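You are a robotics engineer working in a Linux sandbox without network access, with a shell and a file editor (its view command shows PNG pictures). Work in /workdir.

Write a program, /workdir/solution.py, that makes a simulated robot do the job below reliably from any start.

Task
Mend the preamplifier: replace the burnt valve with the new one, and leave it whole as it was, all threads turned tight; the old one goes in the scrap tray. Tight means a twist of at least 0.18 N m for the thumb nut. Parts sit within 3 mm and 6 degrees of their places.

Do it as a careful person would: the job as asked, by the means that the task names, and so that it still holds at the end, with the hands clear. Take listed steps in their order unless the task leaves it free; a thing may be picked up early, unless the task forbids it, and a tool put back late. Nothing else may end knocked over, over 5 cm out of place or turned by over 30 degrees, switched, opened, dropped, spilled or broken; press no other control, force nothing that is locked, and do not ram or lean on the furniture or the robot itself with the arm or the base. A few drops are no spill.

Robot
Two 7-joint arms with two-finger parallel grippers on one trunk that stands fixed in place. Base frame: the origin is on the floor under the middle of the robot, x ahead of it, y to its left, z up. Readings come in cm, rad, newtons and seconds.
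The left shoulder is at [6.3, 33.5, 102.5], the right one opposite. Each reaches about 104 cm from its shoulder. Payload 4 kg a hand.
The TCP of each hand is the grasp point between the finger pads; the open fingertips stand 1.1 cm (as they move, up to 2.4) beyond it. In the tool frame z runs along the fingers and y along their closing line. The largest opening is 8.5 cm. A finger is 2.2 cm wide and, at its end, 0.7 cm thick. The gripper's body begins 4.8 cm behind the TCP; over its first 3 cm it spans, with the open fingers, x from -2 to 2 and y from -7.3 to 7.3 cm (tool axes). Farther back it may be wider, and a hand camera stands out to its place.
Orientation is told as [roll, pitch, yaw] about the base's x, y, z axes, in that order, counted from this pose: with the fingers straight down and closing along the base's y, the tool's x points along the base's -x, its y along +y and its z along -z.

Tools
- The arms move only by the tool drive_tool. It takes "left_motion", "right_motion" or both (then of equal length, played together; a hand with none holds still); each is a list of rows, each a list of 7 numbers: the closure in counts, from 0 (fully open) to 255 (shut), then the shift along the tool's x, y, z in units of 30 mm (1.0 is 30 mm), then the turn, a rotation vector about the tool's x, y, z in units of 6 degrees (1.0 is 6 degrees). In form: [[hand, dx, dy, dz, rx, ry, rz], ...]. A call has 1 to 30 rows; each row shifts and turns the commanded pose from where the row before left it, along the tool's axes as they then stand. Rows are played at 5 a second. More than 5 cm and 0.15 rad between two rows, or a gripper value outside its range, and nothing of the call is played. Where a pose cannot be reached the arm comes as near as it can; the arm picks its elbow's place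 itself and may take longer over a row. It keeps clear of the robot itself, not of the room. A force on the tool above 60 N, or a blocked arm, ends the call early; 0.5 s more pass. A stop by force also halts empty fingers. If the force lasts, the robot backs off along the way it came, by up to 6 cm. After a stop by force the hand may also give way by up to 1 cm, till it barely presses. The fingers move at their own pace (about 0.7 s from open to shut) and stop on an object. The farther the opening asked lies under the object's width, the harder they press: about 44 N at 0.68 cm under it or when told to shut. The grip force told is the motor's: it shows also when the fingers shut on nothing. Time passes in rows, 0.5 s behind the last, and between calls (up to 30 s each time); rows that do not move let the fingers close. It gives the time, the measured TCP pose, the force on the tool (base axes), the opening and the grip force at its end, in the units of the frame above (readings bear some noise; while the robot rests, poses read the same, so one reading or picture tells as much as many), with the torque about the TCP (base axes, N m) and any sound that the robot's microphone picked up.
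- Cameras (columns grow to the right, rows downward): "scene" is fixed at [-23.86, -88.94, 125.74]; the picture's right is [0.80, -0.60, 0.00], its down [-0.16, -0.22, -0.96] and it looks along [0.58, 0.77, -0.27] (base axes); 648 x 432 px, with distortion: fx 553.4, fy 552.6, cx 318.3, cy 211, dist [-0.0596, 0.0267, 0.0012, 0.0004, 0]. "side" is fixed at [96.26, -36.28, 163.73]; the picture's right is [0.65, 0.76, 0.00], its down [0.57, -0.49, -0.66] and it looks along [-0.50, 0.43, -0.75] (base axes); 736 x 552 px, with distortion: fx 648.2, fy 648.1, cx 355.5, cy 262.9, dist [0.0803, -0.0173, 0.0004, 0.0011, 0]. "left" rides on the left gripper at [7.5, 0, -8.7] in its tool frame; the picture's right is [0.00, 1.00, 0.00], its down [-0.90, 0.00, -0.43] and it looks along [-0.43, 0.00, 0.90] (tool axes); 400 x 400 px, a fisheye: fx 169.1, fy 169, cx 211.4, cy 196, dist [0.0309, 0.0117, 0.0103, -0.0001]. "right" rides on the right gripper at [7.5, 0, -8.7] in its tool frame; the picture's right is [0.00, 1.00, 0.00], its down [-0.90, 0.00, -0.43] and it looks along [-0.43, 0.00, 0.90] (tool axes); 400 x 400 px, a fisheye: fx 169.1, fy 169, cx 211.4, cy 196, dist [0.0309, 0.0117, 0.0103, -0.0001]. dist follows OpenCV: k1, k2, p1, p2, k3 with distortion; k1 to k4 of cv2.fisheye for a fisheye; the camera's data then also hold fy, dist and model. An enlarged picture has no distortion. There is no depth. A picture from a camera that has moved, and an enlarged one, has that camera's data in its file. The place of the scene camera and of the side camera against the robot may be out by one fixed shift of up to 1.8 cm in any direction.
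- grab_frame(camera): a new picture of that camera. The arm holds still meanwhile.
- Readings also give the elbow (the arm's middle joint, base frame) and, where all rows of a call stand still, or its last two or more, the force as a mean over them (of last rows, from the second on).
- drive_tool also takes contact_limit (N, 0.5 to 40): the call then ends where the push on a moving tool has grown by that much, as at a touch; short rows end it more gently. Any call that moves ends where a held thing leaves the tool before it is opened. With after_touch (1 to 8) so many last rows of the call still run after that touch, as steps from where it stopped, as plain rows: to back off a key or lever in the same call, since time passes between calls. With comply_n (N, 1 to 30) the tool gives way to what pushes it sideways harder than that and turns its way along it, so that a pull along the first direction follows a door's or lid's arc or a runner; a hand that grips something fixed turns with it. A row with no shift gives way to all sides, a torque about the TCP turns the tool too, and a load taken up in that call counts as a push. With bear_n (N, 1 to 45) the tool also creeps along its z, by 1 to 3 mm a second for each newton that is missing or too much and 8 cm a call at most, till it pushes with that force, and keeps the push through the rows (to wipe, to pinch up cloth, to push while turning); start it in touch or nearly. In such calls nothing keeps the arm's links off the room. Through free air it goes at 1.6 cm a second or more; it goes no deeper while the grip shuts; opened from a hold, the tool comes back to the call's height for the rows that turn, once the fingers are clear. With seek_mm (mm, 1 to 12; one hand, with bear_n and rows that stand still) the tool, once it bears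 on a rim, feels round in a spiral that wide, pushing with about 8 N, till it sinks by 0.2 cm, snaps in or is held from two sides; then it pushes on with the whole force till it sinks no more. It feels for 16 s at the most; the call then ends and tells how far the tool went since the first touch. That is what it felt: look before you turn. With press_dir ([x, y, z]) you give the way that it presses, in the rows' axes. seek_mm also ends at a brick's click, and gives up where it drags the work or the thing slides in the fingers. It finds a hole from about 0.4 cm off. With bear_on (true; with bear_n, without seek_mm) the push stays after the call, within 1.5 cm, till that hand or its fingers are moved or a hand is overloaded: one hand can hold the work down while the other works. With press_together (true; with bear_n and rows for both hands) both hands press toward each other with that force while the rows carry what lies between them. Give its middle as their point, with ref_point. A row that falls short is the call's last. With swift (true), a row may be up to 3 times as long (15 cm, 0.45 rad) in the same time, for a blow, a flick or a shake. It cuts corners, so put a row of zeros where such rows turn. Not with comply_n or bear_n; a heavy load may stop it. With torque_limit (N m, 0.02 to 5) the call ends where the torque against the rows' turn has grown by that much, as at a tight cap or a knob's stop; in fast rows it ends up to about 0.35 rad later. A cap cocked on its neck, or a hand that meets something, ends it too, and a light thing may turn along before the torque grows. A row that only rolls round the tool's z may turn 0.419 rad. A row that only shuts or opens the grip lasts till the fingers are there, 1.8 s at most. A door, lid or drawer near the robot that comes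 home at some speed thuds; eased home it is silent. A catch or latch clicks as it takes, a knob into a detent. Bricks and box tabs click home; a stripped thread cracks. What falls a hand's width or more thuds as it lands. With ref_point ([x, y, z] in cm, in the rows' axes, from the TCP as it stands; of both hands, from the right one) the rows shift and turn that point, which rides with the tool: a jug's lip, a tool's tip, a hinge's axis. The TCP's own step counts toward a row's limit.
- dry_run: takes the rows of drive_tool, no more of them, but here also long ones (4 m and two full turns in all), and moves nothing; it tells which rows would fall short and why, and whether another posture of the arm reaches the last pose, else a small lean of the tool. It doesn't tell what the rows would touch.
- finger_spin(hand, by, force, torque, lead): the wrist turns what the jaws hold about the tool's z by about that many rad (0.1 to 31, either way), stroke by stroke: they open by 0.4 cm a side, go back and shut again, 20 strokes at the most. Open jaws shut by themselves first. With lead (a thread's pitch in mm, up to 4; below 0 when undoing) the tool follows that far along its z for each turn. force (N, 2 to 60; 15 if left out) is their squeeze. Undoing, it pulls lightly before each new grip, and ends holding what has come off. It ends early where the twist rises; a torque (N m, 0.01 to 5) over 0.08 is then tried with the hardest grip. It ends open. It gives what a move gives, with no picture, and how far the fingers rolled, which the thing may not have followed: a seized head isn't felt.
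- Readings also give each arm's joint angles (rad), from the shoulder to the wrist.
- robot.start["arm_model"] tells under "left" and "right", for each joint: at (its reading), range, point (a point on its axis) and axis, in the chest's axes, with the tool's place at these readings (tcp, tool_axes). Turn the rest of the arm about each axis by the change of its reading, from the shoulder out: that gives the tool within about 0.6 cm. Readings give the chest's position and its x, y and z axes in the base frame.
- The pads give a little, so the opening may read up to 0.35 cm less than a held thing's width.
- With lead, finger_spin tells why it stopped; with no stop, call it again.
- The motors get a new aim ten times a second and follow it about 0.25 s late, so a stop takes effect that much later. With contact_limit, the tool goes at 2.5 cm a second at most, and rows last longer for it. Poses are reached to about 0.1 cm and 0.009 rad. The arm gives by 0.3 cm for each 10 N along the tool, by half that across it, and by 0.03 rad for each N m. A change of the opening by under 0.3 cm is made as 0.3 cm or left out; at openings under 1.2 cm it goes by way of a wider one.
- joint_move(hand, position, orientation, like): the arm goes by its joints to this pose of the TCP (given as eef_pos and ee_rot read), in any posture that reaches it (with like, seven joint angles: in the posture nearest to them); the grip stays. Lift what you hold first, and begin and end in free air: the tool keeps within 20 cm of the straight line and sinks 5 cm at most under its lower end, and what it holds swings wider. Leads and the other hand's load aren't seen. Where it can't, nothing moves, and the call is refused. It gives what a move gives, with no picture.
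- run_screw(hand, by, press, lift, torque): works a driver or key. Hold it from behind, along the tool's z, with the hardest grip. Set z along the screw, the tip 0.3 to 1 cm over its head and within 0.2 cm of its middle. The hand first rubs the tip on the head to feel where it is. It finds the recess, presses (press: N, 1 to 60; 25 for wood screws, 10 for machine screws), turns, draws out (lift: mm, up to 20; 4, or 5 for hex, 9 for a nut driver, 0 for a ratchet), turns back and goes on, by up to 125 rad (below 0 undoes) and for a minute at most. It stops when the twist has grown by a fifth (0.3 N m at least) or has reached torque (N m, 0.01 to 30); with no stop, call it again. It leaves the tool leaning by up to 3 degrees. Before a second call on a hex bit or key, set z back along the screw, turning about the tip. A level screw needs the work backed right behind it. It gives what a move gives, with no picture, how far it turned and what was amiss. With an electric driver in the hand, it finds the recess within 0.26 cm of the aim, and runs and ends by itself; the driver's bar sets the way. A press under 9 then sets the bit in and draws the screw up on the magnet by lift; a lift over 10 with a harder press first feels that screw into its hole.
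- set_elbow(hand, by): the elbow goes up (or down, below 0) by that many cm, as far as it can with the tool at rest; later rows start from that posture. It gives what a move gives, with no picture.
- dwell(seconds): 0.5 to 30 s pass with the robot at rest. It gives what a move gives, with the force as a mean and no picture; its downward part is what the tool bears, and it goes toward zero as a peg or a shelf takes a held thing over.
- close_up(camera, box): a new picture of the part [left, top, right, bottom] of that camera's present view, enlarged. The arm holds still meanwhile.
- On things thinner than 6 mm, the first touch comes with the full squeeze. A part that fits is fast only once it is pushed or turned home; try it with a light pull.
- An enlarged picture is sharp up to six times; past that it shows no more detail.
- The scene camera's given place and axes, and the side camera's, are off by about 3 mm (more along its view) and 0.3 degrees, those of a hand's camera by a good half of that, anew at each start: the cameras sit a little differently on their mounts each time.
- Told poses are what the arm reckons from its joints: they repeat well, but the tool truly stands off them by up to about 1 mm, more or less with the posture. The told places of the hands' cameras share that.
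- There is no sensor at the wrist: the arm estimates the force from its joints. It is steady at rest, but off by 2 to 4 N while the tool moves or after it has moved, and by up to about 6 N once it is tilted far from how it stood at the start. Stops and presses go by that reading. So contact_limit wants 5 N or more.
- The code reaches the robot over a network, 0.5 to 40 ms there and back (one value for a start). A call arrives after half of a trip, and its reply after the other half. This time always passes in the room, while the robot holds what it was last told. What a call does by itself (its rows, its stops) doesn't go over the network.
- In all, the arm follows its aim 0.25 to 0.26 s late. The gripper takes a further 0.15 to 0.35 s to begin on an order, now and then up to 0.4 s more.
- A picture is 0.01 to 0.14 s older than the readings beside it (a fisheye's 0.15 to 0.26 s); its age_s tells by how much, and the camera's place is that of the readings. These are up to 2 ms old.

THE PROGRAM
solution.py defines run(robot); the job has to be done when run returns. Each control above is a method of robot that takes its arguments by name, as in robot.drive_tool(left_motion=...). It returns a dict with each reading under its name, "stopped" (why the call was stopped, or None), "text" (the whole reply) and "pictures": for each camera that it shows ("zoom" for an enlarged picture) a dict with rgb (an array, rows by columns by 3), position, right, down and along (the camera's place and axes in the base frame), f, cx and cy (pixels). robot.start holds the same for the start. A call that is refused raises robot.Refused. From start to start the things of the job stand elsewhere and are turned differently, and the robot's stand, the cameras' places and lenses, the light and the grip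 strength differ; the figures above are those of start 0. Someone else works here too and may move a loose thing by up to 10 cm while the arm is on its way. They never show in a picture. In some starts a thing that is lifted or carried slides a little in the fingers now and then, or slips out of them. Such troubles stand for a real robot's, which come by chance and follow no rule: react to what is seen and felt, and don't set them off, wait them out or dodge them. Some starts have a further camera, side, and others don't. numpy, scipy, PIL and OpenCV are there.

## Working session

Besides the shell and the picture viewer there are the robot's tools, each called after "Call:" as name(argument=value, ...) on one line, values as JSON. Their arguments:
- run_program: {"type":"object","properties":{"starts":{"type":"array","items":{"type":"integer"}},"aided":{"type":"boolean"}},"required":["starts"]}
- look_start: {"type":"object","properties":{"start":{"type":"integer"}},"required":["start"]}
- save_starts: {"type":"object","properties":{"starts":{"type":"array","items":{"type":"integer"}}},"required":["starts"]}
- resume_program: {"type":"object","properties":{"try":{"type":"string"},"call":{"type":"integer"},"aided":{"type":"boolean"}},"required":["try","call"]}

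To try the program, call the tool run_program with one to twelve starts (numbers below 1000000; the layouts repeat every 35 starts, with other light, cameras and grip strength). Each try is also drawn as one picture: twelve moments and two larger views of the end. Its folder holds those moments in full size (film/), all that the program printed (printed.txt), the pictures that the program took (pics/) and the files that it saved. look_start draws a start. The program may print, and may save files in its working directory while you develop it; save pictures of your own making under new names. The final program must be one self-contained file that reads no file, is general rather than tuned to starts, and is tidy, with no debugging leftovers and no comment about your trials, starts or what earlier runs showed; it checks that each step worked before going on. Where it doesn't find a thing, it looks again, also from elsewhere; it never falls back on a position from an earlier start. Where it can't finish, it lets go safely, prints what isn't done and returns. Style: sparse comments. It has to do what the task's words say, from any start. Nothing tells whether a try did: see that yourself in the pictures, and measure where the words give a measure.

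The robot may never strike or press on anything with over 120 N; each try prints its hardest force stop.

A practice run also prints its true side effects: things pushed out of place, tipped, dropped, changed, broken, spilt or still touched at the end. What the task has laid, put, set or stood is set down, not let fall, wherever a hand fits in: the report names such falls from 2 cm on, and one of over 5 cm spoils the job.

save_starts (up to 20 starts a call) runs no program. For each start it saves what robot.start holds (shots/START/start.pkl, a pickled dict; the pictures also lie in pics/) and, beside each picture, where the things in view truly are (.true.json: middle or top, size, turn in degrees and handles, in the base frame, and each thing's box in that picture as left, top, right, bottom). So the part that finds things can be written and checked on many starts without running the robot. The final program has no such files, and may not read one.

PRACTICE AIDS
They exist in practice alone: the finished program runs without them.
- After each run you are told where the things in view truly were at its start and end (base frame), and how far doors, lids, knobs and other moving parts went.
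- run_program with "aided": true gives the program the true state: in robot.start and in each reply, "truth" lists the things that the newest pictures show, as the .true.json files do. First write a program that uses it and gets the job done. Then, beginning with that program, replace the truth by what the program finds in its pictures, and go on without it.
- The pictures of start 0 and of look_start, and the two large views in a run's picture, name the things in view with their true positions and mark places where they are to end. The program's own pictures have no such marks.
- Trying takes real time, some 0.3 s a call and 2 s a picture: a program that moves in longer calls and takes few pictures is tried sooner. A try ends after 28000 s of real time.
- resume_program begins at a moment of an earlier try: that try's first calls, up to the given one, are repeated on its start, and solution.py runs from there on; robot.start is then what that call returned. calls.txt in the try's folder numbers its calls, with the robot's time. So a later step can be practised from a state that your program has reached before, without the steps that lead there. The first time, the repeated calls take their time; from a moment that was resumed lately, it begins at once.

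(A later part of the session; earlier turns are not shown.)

Call:
run_program(starts=[877,878,879,881,882,883,885,886,889,890,893,897])

```text
start 877: the program ran to its end; ended at 1414 s after 961 calls; force stops 0; side effects: none; picture: runs/056_start877/film.png
truly, at the start (base frame, cm): preamplifier chassis middle [61.9, 13.9, 84.1], turned -92.0 degrees; valve cage middle [60.0, 14.0, 85.4], turned -92.0 degrees; valve middle [60.1, 18.5, 85.0], turned -92.0 degrees; valve middle [60.0, 14.0, 85.0], turned -92.0 degrees; valve middle [65.7, -3.8, 80.9], turned -92.0 degrees; thumb nut middle [60.3, 22.2, 90.6], turned -92.0 degrees; thumb nut middle [59.6, 5.8, 90.6], turned -92.0 degrees; burnt valve middle [59.8, 9.5, 85.0], turned -92.0 degrees; scrap tray top [57.3, -13.1, 77.3], turned -92.0 degrees; scrap tray middle [57.3, -13.1, 78.4], turned -92.0 degrees; preamplifier service board middle [61.9, 13.9, 77.1], turned -92.0 degrees
truly, at the end (base frame, cm): preamplifier chassis middle [61.9, 13.9, 84.1], turned -92.0 degrees; clamp bar middle [59.9, 13.9, 89.0], turned -93.0 degrees; valve cage middle [55.9, 38.2, 81.4], turned -92.0 degrees; valve middle [60.1, 18.5, 85.0], turned -92.0 degrees; valve middle [60.0, 14.0, 85.0], turned -92.0 degrees; valve middle [59.8, 9.5, 85.0], turned -92.0 degrees; thumb nut middle [61.9, 33.4, 77.7], turned -7.0 degrees; thumb nut middle [54.7, -3.0, 77.7], turned -147.0 degrees; burnt valve middle [57.3, -13.6, 78.8], turned 95.0 degrees; scrap tray top [57.3, -13.1, 77.3], turned -92.0 degrees; cassette deck power switch middle [80.9, 31.0, 83.5], turned to 0.0 degrees (shut 0.0, open 50.0); drum sampler erase button middle [78.5, -42.5, 80.7], slid to -0.0 (shut 0.0, open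 0.2)
truly, parts that move: cassette deck power switch turns from 0 (shut) to 50 (open) degrees: 0 at the start, 0 to 0 on the way, 0 at the end; drum sampler erase button slides from 0 (shut) to 2 (open) mm: -0 at the start, -0 to -0 on the way, -0 at the end; cassette deck forward button slides from 0 (shut) to 2 (open) mm: -0 at the start, -0 to -0 on the way, -0 at the end; cassette deck stop button slides from 0 (shut) to 2 (open) mm: -0 at the start, -0 to -0 on the way, -0 at the end; cassette deck play button slides from 0 (shut) to 2 (open) mm: -0 at the start, -0 to -0 on the way, -0 at the end; cassette deck dub button slides from 0 (shut) to 2 (open) mm: -0 at the start, -0 to -0 on the way, -0 at the end; cassette deck rewind button slides from 0 (shut) to 2 (open) mm: -0 at the start, -0 to -0 on the way, -0 at the end; cassette deck input knob turns from 0 (shut) to 270 (open) degrees: 162 at the start, 162 to 162 on the way, 162 at the end
Done: find the amplifier.
Done: take off the left nut.
Done: take off the right nut.
Done: take off the cage.
Done: take off the clamp bar.
Done: find the burnt valve.
Done: put the burnt valve in the tray.
Done: plug in the new valve.
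Trouble: the clamp bar does not sit in its place.
Trouble: the clamp bar does not sit in its place.
Trouble: the clamp bar does not sit in its place.
Trouble: the clamp bar does not sit in its place.
Trouble: the clamp bar does not sit in its place.
Trouble: the clamp bar does not sit in its place.
Trouble: the clamp bar does not sit in its place.
Trouble: the clamp bar does not sit in its place.
Trouble: the clamp bar does not sit in its place.
Trouble: the clamp bar does not sit in its place.
Not done: put back the clamp bar; put back the cage; screw on the left nut; screw on the right nut

start 878: the program ran to its end; ended at 1522 s after 703 calls; force stops 0; side effects: none; picture: runs/056_start878/film.png
truly, at the start (base frame, cm): preamplifier chassis middle [57.0, -46.5, 84.1], turned -135.0 degrees; valve cage middle [55.6, -45.2, 85.4], turned -135.0 degrees; valve middle [58.8, -42.0, 85.0], turned -135.0 degrees; valve middle [55.6, -45.2, 85.0], turned -135.0 degrees; valve middle [47.9, -62.1, 80.9], turned -135.0 degrees; thumb nut middle [61.4, -39.3, 90.6], turned -135.0 degrees; thumb nut middle [49.9, -51.0, 90.6], turned -135.0 degrees; burnt valve middle [52.5, -48.4, 85.0], turned -135.0 degrees; scrap tray top [35.4, -63.4, 77.3], turned -135.0 degrees
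truly, at the end (base frame, cm): preamplifier chassis middle [57.0, -46.5, 84.1], turned -135.0 degrees; valve cage middle [55.6, -45.1, 85.4], turned -135.0 degrees; valve middle [58.8, -42.0, 85.0], turned -135.0 degrees; valve middle [55.6, -45.2, 85.0], turned -135.0 degrees; valve middle [52.4, -48.4, 85.0], turned -135.0 degrees; thumb nut middle [61.4, -39.4, 90.6], turned -180.0 degrees; thumb nut middle [49.8, -51.0, 90.6], turned -65.0 degrees; burnt valve middle [35.4, -63.5, 78.8], turned 32.0 degrees; scrap tray top [35.4, -63.4, 77.3], turned -135.0 degrees; preamplifier service board middle [57.0, -46.5, 77.1], turned -135.0 degrees; cassette deck stop button middle [67.9, -58.7, 82.6], slid to -0.0 (shut 0.0, open 0.2); cassette deck forward button middle [70.7, -55.8, 82.6], slid to -0.0 (shut 0.0, open 0.2); cassette deck dub button middle [65.1, -61.5, 82.6], slid to -0.0 (shut 0.0, open 0.2); cassette deck play button middle [73.5, -53.0, 82.6], slid to -0.0 (shut 0.0, open 0.2); cassette deck rewind button middle [76.4, -50.2, 82.6], slid to -0.0 (shut 0.0, open 0.2); cassette deck input knob middle [61.2, -67.5, 83.1], turned to 162.0 degrees (shut 0.0, open 270.0)
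truly, parts that move: cassette deck stop button slides from 0 (shut) to 2 (open) mm: -0 at the start, -0 to -0 on the way, -0 at the end; cassette deck forward button slides from 0 (shut) to 2 (open) mm: -0 at the start, -0 to -0 on the way, -0 at the end; cassette deck dub button slides from 0 (shut) to 2 (open) mm: -0 at the start, -0 to -0 on the way, -0 at the end; cassette deck play button slides from 0 (shut) to 2 (open) mm: -0 at the start, -0 to -0 on the way, -0 at the end; cassette deck rewind button slides from 0 (shut) to 2 (open) mm: -0 at the start, -0 to -0 on the way, -0 at the end; cassette deck input knob turns from 0 (shut) to 270 (open) degrees: 162 at the start, 162 to 162 on the way, 162 at the end; cassette deck power switch turns from 0 (shut) to 50 (open) degrees: 0 at the start, 0 to 0 on the way, 0 at the end; cable tester test button slides from 0 (shut) to 2 (open) mm: -0 at the start, -0 to -0 on the way, -0 at the end
Done: find the amplifier.
Done: take off the left nut.
Done: take off the right nut.
Done: take off the cage.
Done: take off the clamp bar.
Done: find the burnt valve.
Done: put the burnt valve in the tray.
Done: plug in the new valve.
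Done: put back the clamp bar.
Done: put back the cage.
Done: screw on the left nut.
Done: screw on the right nut.

start 879: the program ran to its end; ended at 2139 s after 1019 calls; force stops 0; side effects: none; picture: runs/056_start879/film.png
truly, at the start (base frame, cm): preamplifier chassis middle [57.0, 8.6, 84.1], turned -92.0 degrees; valve cage middle [55.1, 8.7, 85.4], turned -92.0 degrees; valve middle [55.3, 13.2, 85.0], turned -92.0 degrees; valve middle [55.1, 8.7, 85.0], turned -92.0 degrees; valve middle [60.9, -9.0, 80.9], turned -92.0 degrees; thumb nut middle [55.4, 16.9, 90.6], turned -92.0 degrees; thumb nut middle [54.8, 0.5, 90.6], turned -92.0 degrees; burnt valve middle [55.0, 4.2, 85.0], turned -92.0 degrees; scrap tray top [52.5, -18.4, 77.3], turned -92.0 degrees; scrap tray middle [52.5, -18.4, 78.4], turned -92.0 degrees; disc writer write button middle [73.0, -18.7, 80.2], slid to -0.0 (shut 0.0, open 0.2)
truly, at the end (base frame, cm): preamplifier chassis middle [57.0, 8.6, 84.1], turned -92.0 degrees; valve cage middle [55.2, 8.6, 85.4], turned -92.0 degrees; valve middle [55.3, 13.2, 85.0], turned -92.0 degrees; valve middle [55.1, 8.7, 85.0], turned -92.0 degrees; valve middle [55.0, 4.2, 85.0], turned -92.0 degrees; thumb nut middle [55.4, 16.9, 90.6], turned 116.0 degrees; thumb nut middle [54.8, 0.5, 90.6], turned -173.0 degrees; burnt valve middle [51.6, -18.6, 78.8], turned -169.0 degrees; scrap tray top [52.5, -18.4, 77.3], turned -92.0 degrees; cable tester test button middle [74.2, 44.5, 80.7], slid to -0.0 (shut 0.0, open 0.2); drum sampler erase button middle [73.5, -47.5, 80.7], slid to -0.0 (shut 0.0, open 0.2); cassette deck power switch middle [75.9, 26.0, 83.5], turned to 0.0 degrees (shut 0.0,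 open 50.0); disc writer verify button middle [73.0, -30.3, 80.2], slid to -0.0 (shut 0.0, open 0.2); scrap tray middle [52.5, -18.4, 78.4], turned -92.0 degrees; drum sampler play button middle [76.5, -47.5, 80.7], slid to -0.0 (shut 0.0, open 0.2); preamplifier leaflet middle [55.6, 71.0, 89.3], turned -88.0 degrees
truly, parts that move: disc writer write button slides from 0 (shut) to 2 (open) mm: -0 at the start, -0 to -0 on the way, -0 at the end; cable tester test button slides from 0 (shut) to 2 (open) mm: -0 at the start, -0 to -0 on the way, -0 at the end; cassette deck power switch turns from 0 (shut) to 50 (open) degrees: 0 at the start, 0 to 0 on the way, 0 at the end; drum sampler erase button slides from 0 (shut) to 2 (open) mm: -0 at the start, -0 to -0 on the way, -0 at the end; drum sampler play button slides from 0 (shut) to 2 (open) mm: -0 at the start, -0 to -0 on the way, -0 at the end; cassette deck forward button slides from 0 (shut) to 2 (open) mm: -0 at the start, -0 to -0 on the way, -0 at the end; cassette deck stop button slides from 0 (shut) to 2 (open) mm: -0 at the start, -0 to -0 on the way, -0 at the end; cassette deck play button slides from 0 (shut) to 2 (open) mm: -0 at the start, -0 to -0 on the way, -0 at the end
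Done: find the amplifier.
Done: take off the left nut.
Done: take off the right nut.
Done: take off the cage.
Done: take off the clamp bar.
Done: find the burnt valve.
Done: put the burnt valve in the tray.
Done: plug in the new valve.
Done: put back the clamp bar.
Done: put back the cage.
Trouble: the left nut left the fingers.
Trouble: the left nut left the fingers.
Done: screw on the left nut.
Trouble: the right nut left the fingers.
Done: screw on the right nut.

start 881: the program ran to its end; ended at 1583 s after 761 calls; force stops 0; side effects: none; picture: runs/056_start881/film.png
truly, at the start (base frame, cm): preamplifier chassis middle [67.4, 9.1, 84.1], turned -92.0 degrees; valve cage middle [65.5, 9.2, 85.4], turned -92.0 degrees; valve middle [65.6, 13.7, 85.0], turned -92.0 degrees; valve middle [65.5, 9.2, 85.0], turned -92.0 degrees; valve middle [71.4, -8.5, 80.9], turned -92.0 degrees; thumb nut middle [65.7, 17.4, 90.6], turned -92.0 degrees; thumb nut middle [65.3, 1.0, 90.6], turned -92.0 degrees; burnt valve middle [65.4, 4.7, 85.0], turned -92.0 degrees; scrap tray top [63.2, -18.0, 77.3], turned -92.0 degrees
truly, at the end (base frame, cm): preamplifier chassis middle [67.4, 9.1, 84.1], turned -92.0 degrees; valve cage middle [65.5, 9.2, 85.4], turned -92.0 degrees; valve middle [65.6, 13.7, 85.0], turned -92.0 degrees; valve middle [65.5, 9.2, 85.0], turned -92.0 degrees; valve middle [65.4, 4.7, 85.0], turned -92.0 degrees; thumb nut middle [65.7, 17.4, 90.6], turned 89.0 degrees; thumb nut middle [65.3, 1.0, 90.6], turned 151.0 degrees; burnt valve middle [63.2, -17.7, 78.8], turned 45.0 degrees; scrap tray top [63.2, -18.0, 77.3], turned -92.0 degrees
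truly, parts that move: cassette deck play button slides from 0 (shut) to 2 (open) mm: -0 at the start, -0 to -0 on the way, -0 at the end; cassette deck forward button slides from 0 (shut) to 2 (open) mm: -0 at the start, -0 to -0 on the way, -0 at the end; cassette deck rewind button slides from 0 (shut) to 2 (open) mm: -0 at the start, -0 to -0 on the way, -0 at the end; cassette deck stop button slides from 0 (shut) to 2 (open) mm: -0 at the start, -0 to -0 on the way, -0 at the end; cassette deck dub button slides from 0 (shut) to 2 (open) mm: -0 at the start, -0 to -0 on the way, -0 at the end; cassette deck power switch turns from 0 (shut) to 50 (open) degrees: 0 at the start, 0 to 0 on the way, 0 at the end; cassette deck input knob turns from 0 (shut) to 270 (open) degrees: 162 at the start, 162 to 162 on the way, 162 at the end; disc writer write button slides from 0 (shut) to 2 (open) mm: -0 at the start, -0 to -0 on the way, -0 at the end
Done: find the amplifier.
Done: take off the left nut.
Done: take off the right nut.
Done: take off the cage.
Done: take off the clamp bar.
Done: find the burnt valve.
Done: put the burnt valve in the tray.
Done: plug in the new valve.
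Done: put back the clamp bar.
Done: put back the cage.
Done: screw on the left nut.
Done: screw on the right nut.

start 882: the program ran to its end; ended at 1613 s after 746 calls; force stops 0; side effects: none; picture: runs/056_start882/film.png
truly, at the start (base frame, cm): preamplifier chassis middle [55.7, 16.2, 84.1], turned -88.0 degrees; valve cage middle [53.8, 16.1, 85.4], turned -88.0 degrees; valve middle [53.7, 20.6, 85.0], turned -88.0 degrees; valve middle [53.8, 16.1, 85.0], turned -88.0 degrees; valve middle [60.7, -1.2, 80.9], turned -88.0 degrees; thumb nut middle [53.6, 24.3, 90.6], turned -88.0 degrees; thumb nut middle [54.0, 7.9, 90.6], turned -88.0 degrees; burnt valve middle [53.9, 11.6, 85.0], turned -88.0 degrees; scrap tray top [53.0, -11.1, 77.3], turned -88.0 degrees; scrap tray middle [53.0, -11.1, 78.4], turned -88.0 degrees; disc writer write button middle [73.0, -8.7, 80.2], slid to -0.0 (shut 0.0, open 0.2); preamplifier service board middle [55.7, 16.2, 77.1], turned -88.0 degrees; disc writer verify button middle [73.0, -20.3, 80.2], slid to -0.0 (shut 0.0, open 0.2); cassette deck input knob middle [76.0, 5.5, 83.1], turned to 162.0 degrees (shut 0.0, open 270.0); cassette deck dub button middle [74.5, 12.5, 82.6], slid to -0.0 (shut 0.0, open 0.2); cassette deck power switch middle [75.9, 36.0, 83.5], turned to 0.0 degrees (shut 0.0, open 50.0)
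truly, at the end (base frame, cm): preamplifier chassis middle [55.7, 16.2, 84.1], turned -88.0 degrees; valve cage middle [53.9, 16.2, 85.4], turned -89.0 degrees; valve middle [53.7, 20.6, 85.0], turned -88.0 degrees; valve middle [53.8, 16.1, 85.0], turned -88.0 degrees; valve middle [53.9, 11.6, 85.0], turned -89.0 degrees; thumb nut middle [53.6, 24.3, 90.6], turned 67.0 degrees; thumb nut middle [54.0, 7.9, 90.6], turned 117.0 degrees; burnt valve middle [52.0, -10.4, 78.8], turned -165.0 degrees; scrap tray top [53.0, -11.1, 77.3], turned -88.0 degrees; cassette deck power switch middle [75.9, 36.0, 83.5], turned to 0.0 degrees (shut 0.0, open 50.0); drum sampler erase button middle [73.5, -37.5, 80.7], slid to -0.0 (shut 0.0, open 0.2); cassette deck rewind button middle [74.5, 28.5, 82.6], slid to -0.0 (shut 0.0, open 0.2); sampler hat pad middle [75.0, -45.6, 80.8], slid to -0.0 (shut 0.0, open 0.2); cassette deck play button middle [74.5, 24.5, 82.6], slid to -0.0 (shut 0.0, open 0.2); drum sampler play button middle [76.5, -37.5, 80.7], slid to -0.0 (shut 0.0, open 0.2); sampler tom pad middle [75.0, -50.2, 80.8], slid to -0.0 (shut 0.0, open 0.2)
truly, parts that move: disc writer write button slides from 0 (shut) to 2 (open) mm: -0 at the start, -0 to -0 on the way, -0 at the end; disc writer verify button slides from 0 (shut) to 2 (open) mm: -0 at the start, -0 to -0 on the way, -0 at the end; cassette deck input knob turns from 0 (shut) to 270 (open) degrees: 162 at the start, 162 to 162 on the way, 162 at the end; cassette deck dub button slides from 0 (shut) to 2 (open) mm: -0 at the start, -0 to -0 on the way, -0 at the end; cassette deck power switch turns from 0 (shut) to 50 (open) degrees: 0 at the start, 0 to 0 on the way, 0 at the end; cassette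 deck rewind button slides from 0 (shut) to 2 (open) mm: -0 at the start, -0 to -0 on the way, -0 at the end; drum sampler erase button slides from 0 (shut) to 2 (open) mm: -0 at the start, -0 to -0 on the way, -0 at the end; sampler hat pad slides from 0 (shut) to 2 (open) mm: -0 at the start, -0 to -0 on the way, -0 at the end
Done: find the amplifier.
Done: take off the left nut.
Done: take off the right nut.
Done: take off the cage.
Done: take off the clamp bar.
Done: find the burnt valve.
Done: put the burnt valve in the tray.
Done: plug in the new valve.
Done: put back the clamp bar.
Done: put back the cage.
Done: screw on the left nut.
Done: screw on the right nut.

start 883: the program ran to its end; ended at 1681 s after 798 calls; force stops 0; side effects: none; picture: runs/056_start883/film.png
truly, at the start (base frame, cm): preamplifier chassis middle [62.6, 1.2, 84.1], turned -91.0 degrees; valve cage middle [60.7, 1.3, 85.4], turned -91.0 degrees; valve middle [60.8, 5.8, 85.0], turned -91.0 degrees; valve middle [60.7, 1.3, 85.0], turned -91.0 degrees; valve middle [66.7, -16.4, 80.9], turned -91.0 degrees; thumb nut middle [60.9, 9.4, 90.6], turned -91.0 degrees; thumb nut middle [60.5, -6.9, 90.6], turned -91.0 degrees; burnt valve middle [60.6, -3.2, 85.0], turned -91.0 degrees; scrap tray top [58.5, -25.9, 77.3], turned -91.0 degrees; scrap tray middle [58.5, -25.9, 78.4], turned -91.0 degrees; preamplifier service board middle [62.6, 1.2, 77.1], turned -91.0 degrees
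truly, at the end (base frame, cm): preamplifier chassis middle [62.6, 1.2, 84.1], turned -91.0 degrees; valve cage middle [60.8, 1.2, 85.4], turned -92.0 degrees; valve middle [60.8, 5.7, 85.0], turned -91.0 degrees; valve middle [60.7, 1.2, 85.0], turned -91.0 degrees; valve middle [60.5, -3.3, 85.0], turned -91.0 degrees; thumb nut middle [60.9, 9.4, 90.6], turned -101.0 degrees; thumb nut middle [60.5, -7.0, 90.6], turned 27.0 degrees; burnt valve middle [59.3, -26.3, 78.8], turned 175.0 degrees; scrap tray top [58.4, -25.9, 77.3], turned -91.0 degrees; preamplifier leaflet middle [61.5, 60.1, 89.3], turned -91.0 degrees; scrap tray middle [58.4, -25.9, 78.4], turned -91.0 degrees
truly, parts that move: cassette deck forward button slides from 0 (shut) to 2 (open) mm: -0 at the start, -0 to -0 on the way, -0 at the end; cassette deck stop button slides from 0 (shut) to 2 (open) mm: -0 at the start, -0 to -0 on the way, -0 at the end; cassette deck play button slides from 0 (shut) to 2 (open) mm: -0 at the start, -0 to -0 on the way, -0 at the end; cassette deck dub button slides from 0 (shut) to 2 (open) mm: -0 at the start, -0 to -0 on the way, -0 at the end; cassette deck rewind button slides from 0 (shut) to 2 (open) mm: -0 at the start, -0 to -0 on the way, -0 at the end; cassette deck input knob turns from 0 (shut) to 270 (open) degrees: 162 at the start, 162 to 162 on the way, 162 at the end; cassette deck power switch turns from 0 (shut) to 50 (open) degrees: 0 at the start, 0 to 0 on the way, 0 at the end; cable tester test button slides from 0 (shut) to 2 (open) mm: -0 at the start, -0 to -0 on the way, -0 at the end
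Done: find the amplifier.
Done: take off the left nut.
Done: take off the right nut.
Done: take off the cage.
Done: take off the clamp bar.
Done: find the burnt valve.
Done: put the burnt valve in the tray.
Done: plug in the new valve.
Done: put back the clamp bar.
Done: put back the cage.
Done: screw on the left nut.
Done: screw on the right nut.

start 885: the program ran to its end; ended at 1653 s after 756 calls; force stops 0; side effects: none; picture: runs/056_start885/film.png
truly, at the start (base frame, cm): preamplifier chassis middle [47.0, 8.6, 84.1], turned -88.0 degrees; valve cage middle [45.1, 8.5, 85.4], turned -88.0 degrees; valve middle [45.0, 13.0, 85.0], turned -88.0 degrees; valve middle [45.1, 8.5, 85.0], turned -88.0 degrees; valve middle [52.0, -8.8, 80.9], turned -88.0 degrees; thumb nut middle [44.9, 16.7, 90.6], turned -88.0 degrees; thumb nut middle [45.4, 0.3, 90.6], turned -88.0 degrees; burnt valve middle [45.3, 4.0, 85.0], turned -88.0 degrees; scrap tray top [44.3, -18.7, 77.3], turned -88.0 degrees; scrap tray middle [44.3, -18.7, 78.4], turned -88.0 degrees; cassette deck input knob middle [66.0, -4.5, 83.1], turned to 162.0 degrees (shut 0.0, open 270.0); disc writer write button middle [63.0, -18.7, 80.2], slid to -0.0 (shut 0.0, open 0.2); cassette deck dub button middle [64.5, 2.5, 82.6], slid to -0.0 (shut 0.0, open 0.2); cassette deck rewind button middle [64.5, 18.5, 82.6], slid to -0.0 (shut 0.0, open 0.2); cassette deck power switch middle [65.9, 26.0, 83.5], turned to 0.0 degrees (shut 0.0, open 50.0); cassette deck play button middle [64.5, 14.5, 82.6], slid to -0.0 (shut 0.0, open 0.2)
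truly, at the end (base frame, cm): preamplifier chassis middle [47.0, 8.6, 84.1], turned -88.0 degrees; valve cage middle [45.2, 8.5, 85.4], turned -88.0 degrees; valve middle [45.0, 13.0, 85.0], turned -88.0 degrees; valve middle [45.1, 8.5, 85.0], turned -88.0 degrees; valve middle [45.3, 4.0, 85.0], turned -88.0 degrees; thumb nut middle [44.9, 16.7, 90.6], turned 63.0 degrees; thumb nut middle [45.4, 0.3, 90.6], turned -164.0 degrees; burnt valve middle [44.3, -18.8, 78.8], turned 139.0 degrees; scrap tray top [44.3, -18.7, 77.3], turned -88.0 degrees; cable tester test button middle [64.2, 44.5, 80.7], slid to -0.0 (shut 0.0, open 0.2); drum sampler erase button middle [63.5, -47.5, 80.7], slid to -0.0 (shut 0.0, open 0.2); cassette deck power switch middle [65.9, 26.0, 83.5], turned to 0.0 degrees (shut 0.0, open 50.0); disc writer verify button middle [63.0, -30.3, 80.2], slid to -0.0 (shut 0.0, open 0.2); drum sampler play button middle [66.5, -47.5, 80.7], slid to -0.0 (shut 0.0, open 0.2); drum sampler record button middle [69.5, -47.5, 80.7], slid to -0.0 (shut 0.0, open 0.2); sampler hat pad middle [65.0, -55.6, 80.8], slid to -0.0 (shut 0.0, open 0.2)
truly, parts that move: cassette deck input knob turns from 0 (shut) to 270 (open) degrees: 162 at the start, 162 to 162 on the way, 162 at the end; disc writer write button slides from 0 (shut) to 2 (open) mm: -0 at the start, -0 to -0 on the way, -0 at the end; cassette deck dub button slides from 0 (shut) to 2 (open) mm: -0 at the start, -0 to -0 on the way, -0 at the end; cassette deck rewind button slides from 0 (shut) to 2 (open) mm: -0 at the start, -0 to -0 on the way, -0 at the end; cassette deck power switch turns from 0 (shut) to 50 (open) degrees: 0 at the start, 0 to 0 on the way, 0 at the end; cassette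 deck play button slides from 0 (shut) to 2 (open) mm: -0 at the start, -0 to -0 on the way, -0 at the end; cable tester test button slides from 0 (shut) to 2 (open) mm: -0 at the start, -0 to -0 on the way, -0 at the end; cassette deck stop button slides from 0 (shut) to 2 (open) mm: -0 at the start, -0 to -0 on the way, -0 at the end
Done: find the amplifier.
Done: take off the left nut.
Done: take off the right nut.
Done: take off the cage.
Done: take off the clamp bar.
Done: find the burnt valve.
Done: put the burnt valve in the tray.
Done: plug in the new valve.
Trouble: stopped in row 1 (left hand): the held thing left the tool; the commanded pose is now the measured one.
Done: put back the clamp bar.
Done: put back the cage.
Done: screw on the left nut.
Done: screw on the right nut.

start 886: the program ran to its end; ended at 1635 s after 763 calls; force stops 0; side effects: none; picture: runs/056_start886/film.png
truly, at the start (base frame, cm): preamplifier chassis middle [61.6, 3.0, 84.1], turned -93.0 degrees; valve cage middle [59.7, 3.1, 85.4], turned -93.0 degrees; valve middle [59.9, 7.6, 85.0], turned -93.0 degrees; valve middle [59.7, 3.1, 85.0], turned -93.0 degrees; valve middle [65.1, -14.7, 80.9], turned -93.0 degrees; thumb nut middle [60.1, 11.3, 90.6], turned -93.0 degrees; thumb nut middle [59.2, -5.1, 90.6], turned -93.0 degrees; burnt valve middle [59.4, -1.4, 85.0], turned -93.0 degrees; scrap tray top [56.6, -24.0, 77.3], turned -93.0 degrees; scrap tray middle [56.6, -24.0, 78.4], turned -93.0 degrees; preamplifier service board middle [61.6, 3.0, 77.1], turned -93.0 degrees; cassette deck rewind button middle [79.5, 13.5, 82.6], slid to -0.0 (shut 0.0, open 0.2); cassette deck play button middle [79.5, 9.5, 82.6], slid to -0.0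 (shut 0.0, open 0.2); cassette deck forward button middle [79.5, 5.5, 82.6], slid to -0.0 (shut 0.0, open 0.2); cassette deck power switch middle [80.9, 21.0, 83.5], turned to 0.0 degrees (shut 0.0, open 50.0)
truly, at the end (base frame, cm): preamplifier chassis middle [61.6, 3.0, 84.1], turned -93.0 degrees; valve cage middle [59.7, 3.2, 85.4], turned -93.0 degrees; valve middle [59.9, 7.6, 85.0], turned -93.0 degrees; valve middle [59.7, 3.1, 85.0], turned -93.0 degrees; valve middle [59.4, -1.4, 85.0], turned -93.0 degrees; thumb nut middle [60.1, 11.3, 90.6], turned -96.0 degrees; thumb nut middle [59.2, -5.1, 90.6], turned -98.0 degrees; burnt valve middle [56.2, -24.4, 78.8], turned 6.0 degrees; scrap tray top [56.6, -24.0, 77.3], turned -93.0 degrees; preamplifier leaflet middle [63.6, 60.6, 89.3], turned -90.0 degrees; scrap tray middle [56.6, -24.0, 78.4], turned -93.0 degrees
truly, parts that move: cassette deck rewind button slides from 0 (shut) to 2 (open) mm: -0 at the start, -0 to -0 on the way, -0 at the end; cassette deck play button slides from 0 (shut) to 2 (open) mm: -0 at the start, -0 to -0 on the way, -0 at the end; cassette deck forward button slides from 0 (shut) to 2 (open) mm: -0 at the start, -0 to -0 on the way, -0 at the end; cassette deck power switch turns from 0 (shut) to 50 (open) degrees: 0 at the start, 0 to 0 on the way, 0 at the end; cassette deck stop button slides from 0 (shut) to 2 (open) mm: -0 at the start, -0 to -0 on the way, -0 at the end; cassette deck dub button slides from 0 (shut) to 2 (open) mm: -0 at the start, -0 to -0 on the way, -0 at the end; cassette deck input knob turns from 0 (shut) to 270 (open) degrees: 162 at the start, 162 to 162 on the way, 162 at the end; cable tester test button slides from 0 (shut)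 to 2 (open) mm: -0 at the start, -0 to -0 on the way, -0 at the end
Done: find the amplifier.
Done: take off the left nut.
Done: take off the right nut.
Done: take off the cage.
Done: take off the clamp bar.
Done: find the burnt valve.
Done: put the burnt valve in the tray.
Done: plug in the new valve.
Done: put back the clamp bar.
Done: put back the cage.
Done: screw on the left nut.
Done: screw on the right nut.

start 889: the program ran to its end; ended at 1657 s after 771 calls; force stops 0; side effects: none; picture: runs/056_start889/film.png
truly, at the start (base frame, cm): preamplifier chassis middle [67.1, -3.6, 84.1], turned -89.0 degrees; valve cage middle [65.2, -3.7, 85.4], turned -89.0 degrees; valve middle [65.1, 0.8, 85.0], turned -89.0 degrees; valve middle [65.2, -3.7, 85.0], turned -89.0 degrees; valve middle [72.1, -21.0, 80.9], turned -89.0 degrees; thumb nut middle [65.0, 4.5, 90.6], turned -89.0 degrees; thumb nut middle [65.4, -11.9, 90.6], turned -89.0 degrees; burnt valve middle [65.3, -8.2, 85.0], turned -89.0 degrees; scrap tray top [64.3, -30.9, 77.3], turned -89.0 degrees; scrap tray middle [64.3, -30.9, 78.4], turned -89.0 degrees
truly, at the end (base frame, cm): preamplifier chassis middle [67.1, -3.6, 84.1], turned -89.0 degrees; valve cage middle [65.2, -3.6, 85.4], turned -89.0 degrees; valve middle [65.1, 0.8, 85.0], turned -89.0 degrees; valve middle [65.2, -3.7, 85.0], turned -89.0 degrees; valve middle [65.4, -8.2, 85.0], turned -89.0 degrees; thumb nut middle [65.0, 4.5, 90.6], turned -58.0 degrees; thumb nut middle [65.5, -11.9, 90.6], turned -64.0 degrees; burnt valve middle [62.9, -30.6, 78.8], turned 3.0 degrees; scrap tray top [64.3, -30.9, 77.3], turned -89.0 degrees; scrap tray middle [64.3, -30.9, 78.4], turned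 -89.0 degrees; preamplifier leaflet middle [69.5, 59.6, 89.3], turned -90.0 degrees
truly, parts that move: cassette deck dub button slides from 0 (shut) to 2 (open) mm: -0 at the start, -0 to -0 on the way, -0 at the end; cassette deck stop button slides from 0 (shut) to 2 (open) mm: -0 at the start, -0 to -0 on the way, -0 at the end; cassette deck input knob turns from 0 (shut) to 270 (open) degrees: 162 at the start, 162 to 162 on the way, 162 at the end; cassette deck forward button slides from 0 (shut) to 2 (open) mm: -0 at the start, -0 to -0 on the way, -0 at the end; cassette deck play button slides from 0 (shut) to 2 (open) mm: -0 at the start, -0 to -0 on the way, -0 at the end; cassette deck rewind button slides from 0 (shut) to 2 (open) mm: -0 at the start, -0 to -0 on the way, -0 at the end; cassette deck power switch turns from 0 (shut) to 50 (open) degrees: 0 at the start, 0 to 0 on the way, 0 at the end; cable tester test button slides from 0 (shut) to 2 (open) mm: -0 at the start, -0 to -0 on the way, -0 at the end
Done: find the amplifier.
Done: take off the left nut.
Done: take off the right nut.
Done: take off the cage.
Done: take off the clamp bar.
Done: find the burnt valve.
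Done: put the burnt valve in the tray.
Done: plug in the new valve.
Done: put back the clamp bar.
Done: put back the cage.
Done: screw on the left nut.
Done: screw on the right nut.

start 890: the program ran to its end; ended at 1668 s after 767 calls; force stops 0; side effects: none; picture: runs/056_start890/film.png
truly, at the start (base frame, cm): preamplifier chassis middle [46.8, -46.6, 84.1], turned -134.0 degrees; valve cage middle [45.5, -45.3, 85.4], turned -134.0 degrees; valve middle [48.6, -42.0, 85.0], turned -134.0 degrees; valve middle [45.5, -45.3, 85.0], turned -134.0 degrees; valve middle [38.1, -62.4, 80.9], turned -134.0 degrees; thumb nut middle [51.1, -39.3, 90.6], turned -134.0 degrees; thumb nut middle [39.8, -51.2, 90.6], turned -134.0 degrees; burnt valve middle [42.4, -48.5, 85.0], turned -134.0 degrees; scrap tray top [25.6, -63.9, 77.3], turned -134.0 degrees; preamplifier service board middle [46.8, -46.6, 77.1], turned -134.0 degrees; scrap tray middle [25.6, -63.9, 78.4], turned -134.0 degrees; disc writer write button middle [52.6, -64.8, 80.2], slid to -0.0 (shut 0.0, open 0.2); disc writer verify button middle [44.3, -73.0, 80.2], slid to -0.0 (shut 0.0, open 0.2); cassette deck input knob middle [64.7, -56.9, 83.1], turned to 162.0 degrees (shut 0.0, open 270.0)
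truly, at the end (base frame, cm): preamplifier chassis middle [46.8, -46.6, 84.1], turned -134.0 degrees; valve cage middle [45.5, -45.3, 85.4], turned -134.0 degrees; valve middle [48.6, -42.0, 85.0], turned -134.0 degrees; valve middle [45.5, -45.2, 85.0], turned -134.0 degrees; valve middle [42.4, -48.5, 85.0], turned -134.0 degrees; thumb nut middle [51.1, -39.3, 90.6], turned -8.0 degrees; thumb nut middle [39.8, -51.2, 90.6], turned -110.0 degrees; burnt valve middle [25.3, -64.0, 78.8], turned -12.0 degrees; scrap tray top [25.6, -63.9, 77.3], turned -134.0 degrees; cassette deck dub button middle [68.6, -50.9, 82.6], slid to -0.0 (shut 0.0, open 0.2); cassette deck input knob middle [64.7, -56.9, 83.1], turned to 162.0 degrees (shut 0.0, open 270.0); preamplifier service board middle [46.8, -46.6, 77.1], turned -134.0 degrees; cassette deck stop button middle [71.4, -48.1, 82.6], slid to -0.0 (shut 0.0, open 0.2); cassette deck forward button middle [74.3, -45.2, 82.6], slid to -0.0 (shut 0.0, open 0.2); cassette deck play button middle [77.1, -42.4, 82.6], slid to -0.0 (shut 0.0, open 0.2); disc writer write button middle [52.6, -64.8, 80.2], slid to -0.0 (shut 0.0, open 0.2)
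truly, parts that move: disc writer write button slides from 0 (shut) to 2 (open) mm: -0 at the start, -0 to -0 on the way, -0 at the end; disc writer verify button slides from 0 (shut) to 2 (open) mm: -0 at the start, -0 to -0 on the way, -0 at the end; cassette deck input knob turns from 0 (shut) to 270 (open) degrees: 162 at the start, 162 to 162 on the way, 162 at the end; cassette deck dub button slides from 0 (shut) to 2 (open) mm: -0 at the start, -0 to -0 on the way, -0 at the end; cassette deck stop button slides from 0 (shut) to 2 (open) mm: -0 at the start, -0 to -0 on the way, -0 at the end; cassette deck forward button slides from 0 (shut) to 2 (open) mm: -0 at the start, -0 to -0 on the way, -0 at the end; cassette deck play button slides from 0 (shut) to 2 (open) mm: -0 at the start, -0 to -0 on the way, -0 at the end; cassette deck rewind button slides from 0 (shut) to 2 (open) mm: -0 at the start, -0 to -0 on the way, -0 at the end
Done: find the amplifier.
Done: take off the left nut.
Done: take off the right nut.
Done: take off the cage.
Done: take off the clamp bar.
Done: find the burnt valve.
Done: put the burnt valve in the tray.
Done: plug in the new valve.
Done: put back the clamp bar.
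Done: put back the cage.
Done: screw on the left nut.
Done: screw on the right nut.

start 893: the program ran to its end; ended at 1658 s after 761 calls; force stops 0; side effects: none; picture: runs/056_start893/film.png
truly, at the start (base frame, cm): preamplifier chassis middle [70.2, 15.1, 84.1], turned -91.0 degrees; valve cage middle [68.3, 15.1, 85.4], turned -91.0 degrees; valve middle [68.3, 19.6, 85.0], turned -91.0 degrees; valve middle [68.3, 15.1, 85.0], turned -91.0 degrees; valve middle [74.4, -2.5, 80.9], turned -91.0 degrees; thumb nut middle [68.4, 23.3, 90.6], turned -91.0 degrees; thumb nut middle [68.1, 6.9, 90.6], turned -91.0 degrees; burnt valve middle [68.2, 10.6, 85.0], turned -91.0 degrees; scrap tray top [66.3, -12.1, 77.3], turned -91.0 degrees; scrap tray middle [66.3, -12.1, 78.4], turned -91.0 degrees
truly, at the end (base frame, cm): preamplifier chassis middle [70.2, 15.1, 84.1], turned -91.0 degrees; valve cage middle [68.3, 15.1, 85.4], turned -91.0 degrees; valve middle [68.3, 19.6, 85.0], turned -91.0 degrees; valve middle [68.3, 15.1, 85.0], turned -91.0 degrees; valve middle [68.2, 10.6, 85.0], turned -151.0 degrees; thumb nut middle [68.4, 23.3, 90.6], turned -67.0 degrees; thumb nut middle [68.1, 6.9, 90.6], turned 90.0 degrees; burnt valve middle [66.4, -11.8, 78.8], turned 39.0 degrees; scrap tray top [66.3, -12.0, 77.3], turned -91.0 degrees
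truly, parts that move: cassette deck forward button slides from 0 (shut) to 2 (open) mm: -0 at the start, -0 to -0 on the way, -0 at the end; cassette deck stop button slides from 0 (shut) to 2 (open) mm: -0 at the start, -0 to -0 on the way, -0 at the end; cassette deck play button slides from 0 (shut) to 2 (open) mm: -0 at the start, -0 to -0 on the way, -0 at the end; cassette deck dub button slides from 0 (shut) to 2 (open) mm: -0 at the start, -0 to -0 on the way, -0 at the end; cassette deck rewind button slides from 0 (shut) to 2 (open) mm: -0 at the start, -0 to -0 on the way, -0 at the end; cassette deck input knob turns from 0 (shut) to 270 (open) degrees: 162 at the start, 162 to 162 on the way, 162 at the end; disc writer write button slides from 0 (shut) to 2 (open) mm: -0 at the start, -0 to -0 on the way, -0 at the end; cassette deck power switch turns from 0 (shut) to 50 (open) degrees: 0 at the start, 0 to 0 on the way, 0 at the end
Done: find the amplifier.
Done: take off the left nut.
Done: take off the right nut.
Done: take off the cage.
Done: take off the clamp bar.
Done: find the burnt valve.
Done: put the burnt valve in the tray.
Done: plug in the new valve.
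Done: put back the clamp bar.
Done: put back the cage.
Done: screw on the left nut.
Done: screw on the right nut.

start 897: the program ran to its end; ended at 988 s after 503 calls; force stops 0; side effects: none; picture: runs/056_start897/film.png
truly, at the start (base frame, cm): preamplifier chassis middle [67.0, -4.5, 84.1], turned -92.0 degrees; valve cage middle [65.1, -4.5, 85.4], turned -92.0 degrees; valve middle [65.3, 0.0, 85.0], turned -92.0 degrees; valve middle [65.1, -4.5, 85.0], turned -92.0 degrees; valve middle [70.9, -22.2, 80.9], turned -92.0 degrees; thumb nut middle [65.4, 3.7, 90.6], turned -92.0 degrees; thumb nut middle [64.8, -12.7, 90.6], turned -92.0 degrees; burnt valve middle [65.0, -9.0, 85.0], turned -92.0 degrees; scrap tray top [62.5, -31.6, 77.3], turned -92.0 degrees; scrap tray middle [62.5, -31.6, 78.4], turned -92.0 degrees
truly, at the end (base frame, cm): preamplifier chassis middle [67.0, -4.5, 84.1], turned -92.0 degrees; clamp bar middle [68.5, -0.2, 87.5], turned -54.0 degrees; valve cage middle [61.3, 19.7, 81.4], turned -92.0 degrees; valve middle [65.3, 0.0, 85.0], turned -92.0 degrees; valve middle [65.1, -4.5, 85.0], turned -92.0 degrees; valve middle [70.9, -22.2, 80.9], turned -92.0 degrees; thumb nut middle [67.1, 15.0, 77.7], turned -121.0 degrees; thumb nut middle [60.1, -21.3, 77.7], turned -112.0 degrees; burnt valve middle [65.0, -9.0, 85.0], turned -92.0 degrees; scrap tray top [62.5, -31.6, 77.3], turned -92.0 degrees; preamplifier leaflet middle [69.3, 56.7, 89.3], turned -89.0 degrees; scrap tray middle [62.5, -31.6, 78.4], turned -92.0 degrees
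truly, parts that move: cassette deck dub button slides from 0 (shut) to 2 (open) mm: -0 at the start, -0 to -0 on the way, -0 at the end; cassette deck input knob turns from 0 (shut) to 270 (open) degrees: 162 at the start, 162 to 162 on the way, 162 at the end; cassette deck stop button slides from 0 (shut) to 2 (open) mm: -0 at the start, -0 to -0 on the way, -0 at the end; cassette deck forward button slides from 0 (shut) to 2 (open) mm: -0 at the start, -0 to -0 on the way, -0 at the end; cassette deck play button slides from 0 (shut) to 2 (open) mm: -0 at the start, -0 to -0 on the way, -0 at the end; disc writer write button slides from 0 (shut) to 2 (open) mm: -0 at the start, -0 to -0 on the way, -0 at the end; cassette deck rewind button slides from 0 (shut) to 2 (open) mm: -0 at the start, -0 to -0 on the way, -0 at the end; cassette deck power switch turns from 0 (shut) to 50 (open) degrees: 0 at the start, 0 to 0 on the way, 0 at the end
Done: find the amplifier.
Done: take off the left nut.
Done: take off the right nut.
Done: take off the cage.
Trouble: the clamp bar left the fingers.
Trouble: the fingers missed the clamp bar.
Trouble: the fingers missed the clamp bar.
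Trouble: the fingers missed the clamp bar.
Trouble: the fingers missed the clamp bar.
Trouble: the fingers missed the clamp bar.
Trouble: the fingers missed the clamp bar.
Trouble: the fingers missed the clamp bar.
Trouble: the fingers missed the clamp bar.
Trouble: the fingers missed the clamp bar.
Not done: take off the clamp bar; find the burnt valve; put the burnt valve in the tray; plug in the new valve; put back the clamp bar; put back the cage; screw on the left nut; screw on the right nut
Trouble: stopped in row 2 (left hand): the held thing left the tool; the commanded pose is now the measured one.
```

```bash
cd /workdir && md5sum solution.py final_v9.py && ls runs/056_start877 && cat runs/056_start877/printed.txt && ls runs/056_start877/pics | head -80 && wc -l src/*
```

```text
a9b1821a395db4a9dd04d991c49ff3ce  solution.py
a9b1821a395db4a9dd04d991c49ff3ce  final_v9.py
calls.txt
film
film.png
pics
printed.txt
solution.py
Done: find the amplifier.
Done: take off the left nut.
Done: take off the right nut.
Done: take off the cage.
Done: take off the clamp bar.
Done: find the burnt valve.
Done: put the burnt valve in the tray.
Done: plug in the new valve.
Trouble: the clamp bar does not sit in its place.
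Trouble: the clamp bar does not sit in its place.
Trouble: the clamp bar does not sit in its place.
Trouble: the clamp bar does not sit in its place.
Trouble: the clamp bar does not sit in its place.
Trouble: the clamp bar does not sit in its place.
Trouble: the clamp bar does not sit in its place.
Trouble: the clamp bar does not sit in its place.
Trouble: the clamp bar does not sit in its place.
Trouble: the clamp bar does not sit in its place.
Not done: put back the clamp bar; put back the cage; screw on the left nut; screw on the right nut
000_left.json
000_left.png
000_right.json
000_right.png
000_scene.json
000_scene.png
000_side.json
000_side.png
001_left.json
001_left.png
002_right.json
002_right.png
003_scene.json
003_scene.png
011_zoom.json
011_zoom.png
016_zoom.json
016_zoom.png
017_zoom.json
017_zoom.png
022_zoom.json
022_zoom.png
023_zoom.json
023_zoom.png
027_zoom.json
027_zoom.png
028_zoom.json
028_zoom.png
033_zoom.json
033_zoom.png
034_zoom.json
034_zoom.png
039_zoom.json
039_zoom.png
040_zoom.json
040_zoom.png
049_zoom.json
049_zoom.png
050_zoom.json
050_zoom.png
055_zoom.json
055_zoom.png
056_zoom.json
056_zoom.png
061_zoom.json
061_zoom.png
062_zoom.json
062_zoom.png
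066_zoom.json
066_zoom.png
067_zoom.json
067_zoom.png
072_zoom.json
072_zoom.png
073_zoom.json
073_zoom.png
082_zoom.json
082_zoom.png
087_zoom.json
087_zoom.png
107_zoom.json
107_zoom.png
111_zoom.json
111_zoom.png
130_zoom.json
130_zoom.png
134_zoom.json
134_zoom.png
148_zoom.json
148_zoom.png
153_zoom.json
153_zoom.png
161_zoom.json
161_zoom.png
166_zoom.json
166_zoom.png
170_zoom.json
170_zoom.png
188_zoom.json
188_zoom.png
   96 src/10_base.py
   86 src/20_view.py
  122 src/30_shapes.py
  115 src/35_fit.py
  181 src/40_arm.py
   26 src/45_board.py
  496 src/50_bench.py
  425 src/60_job.py
 1547 total
```

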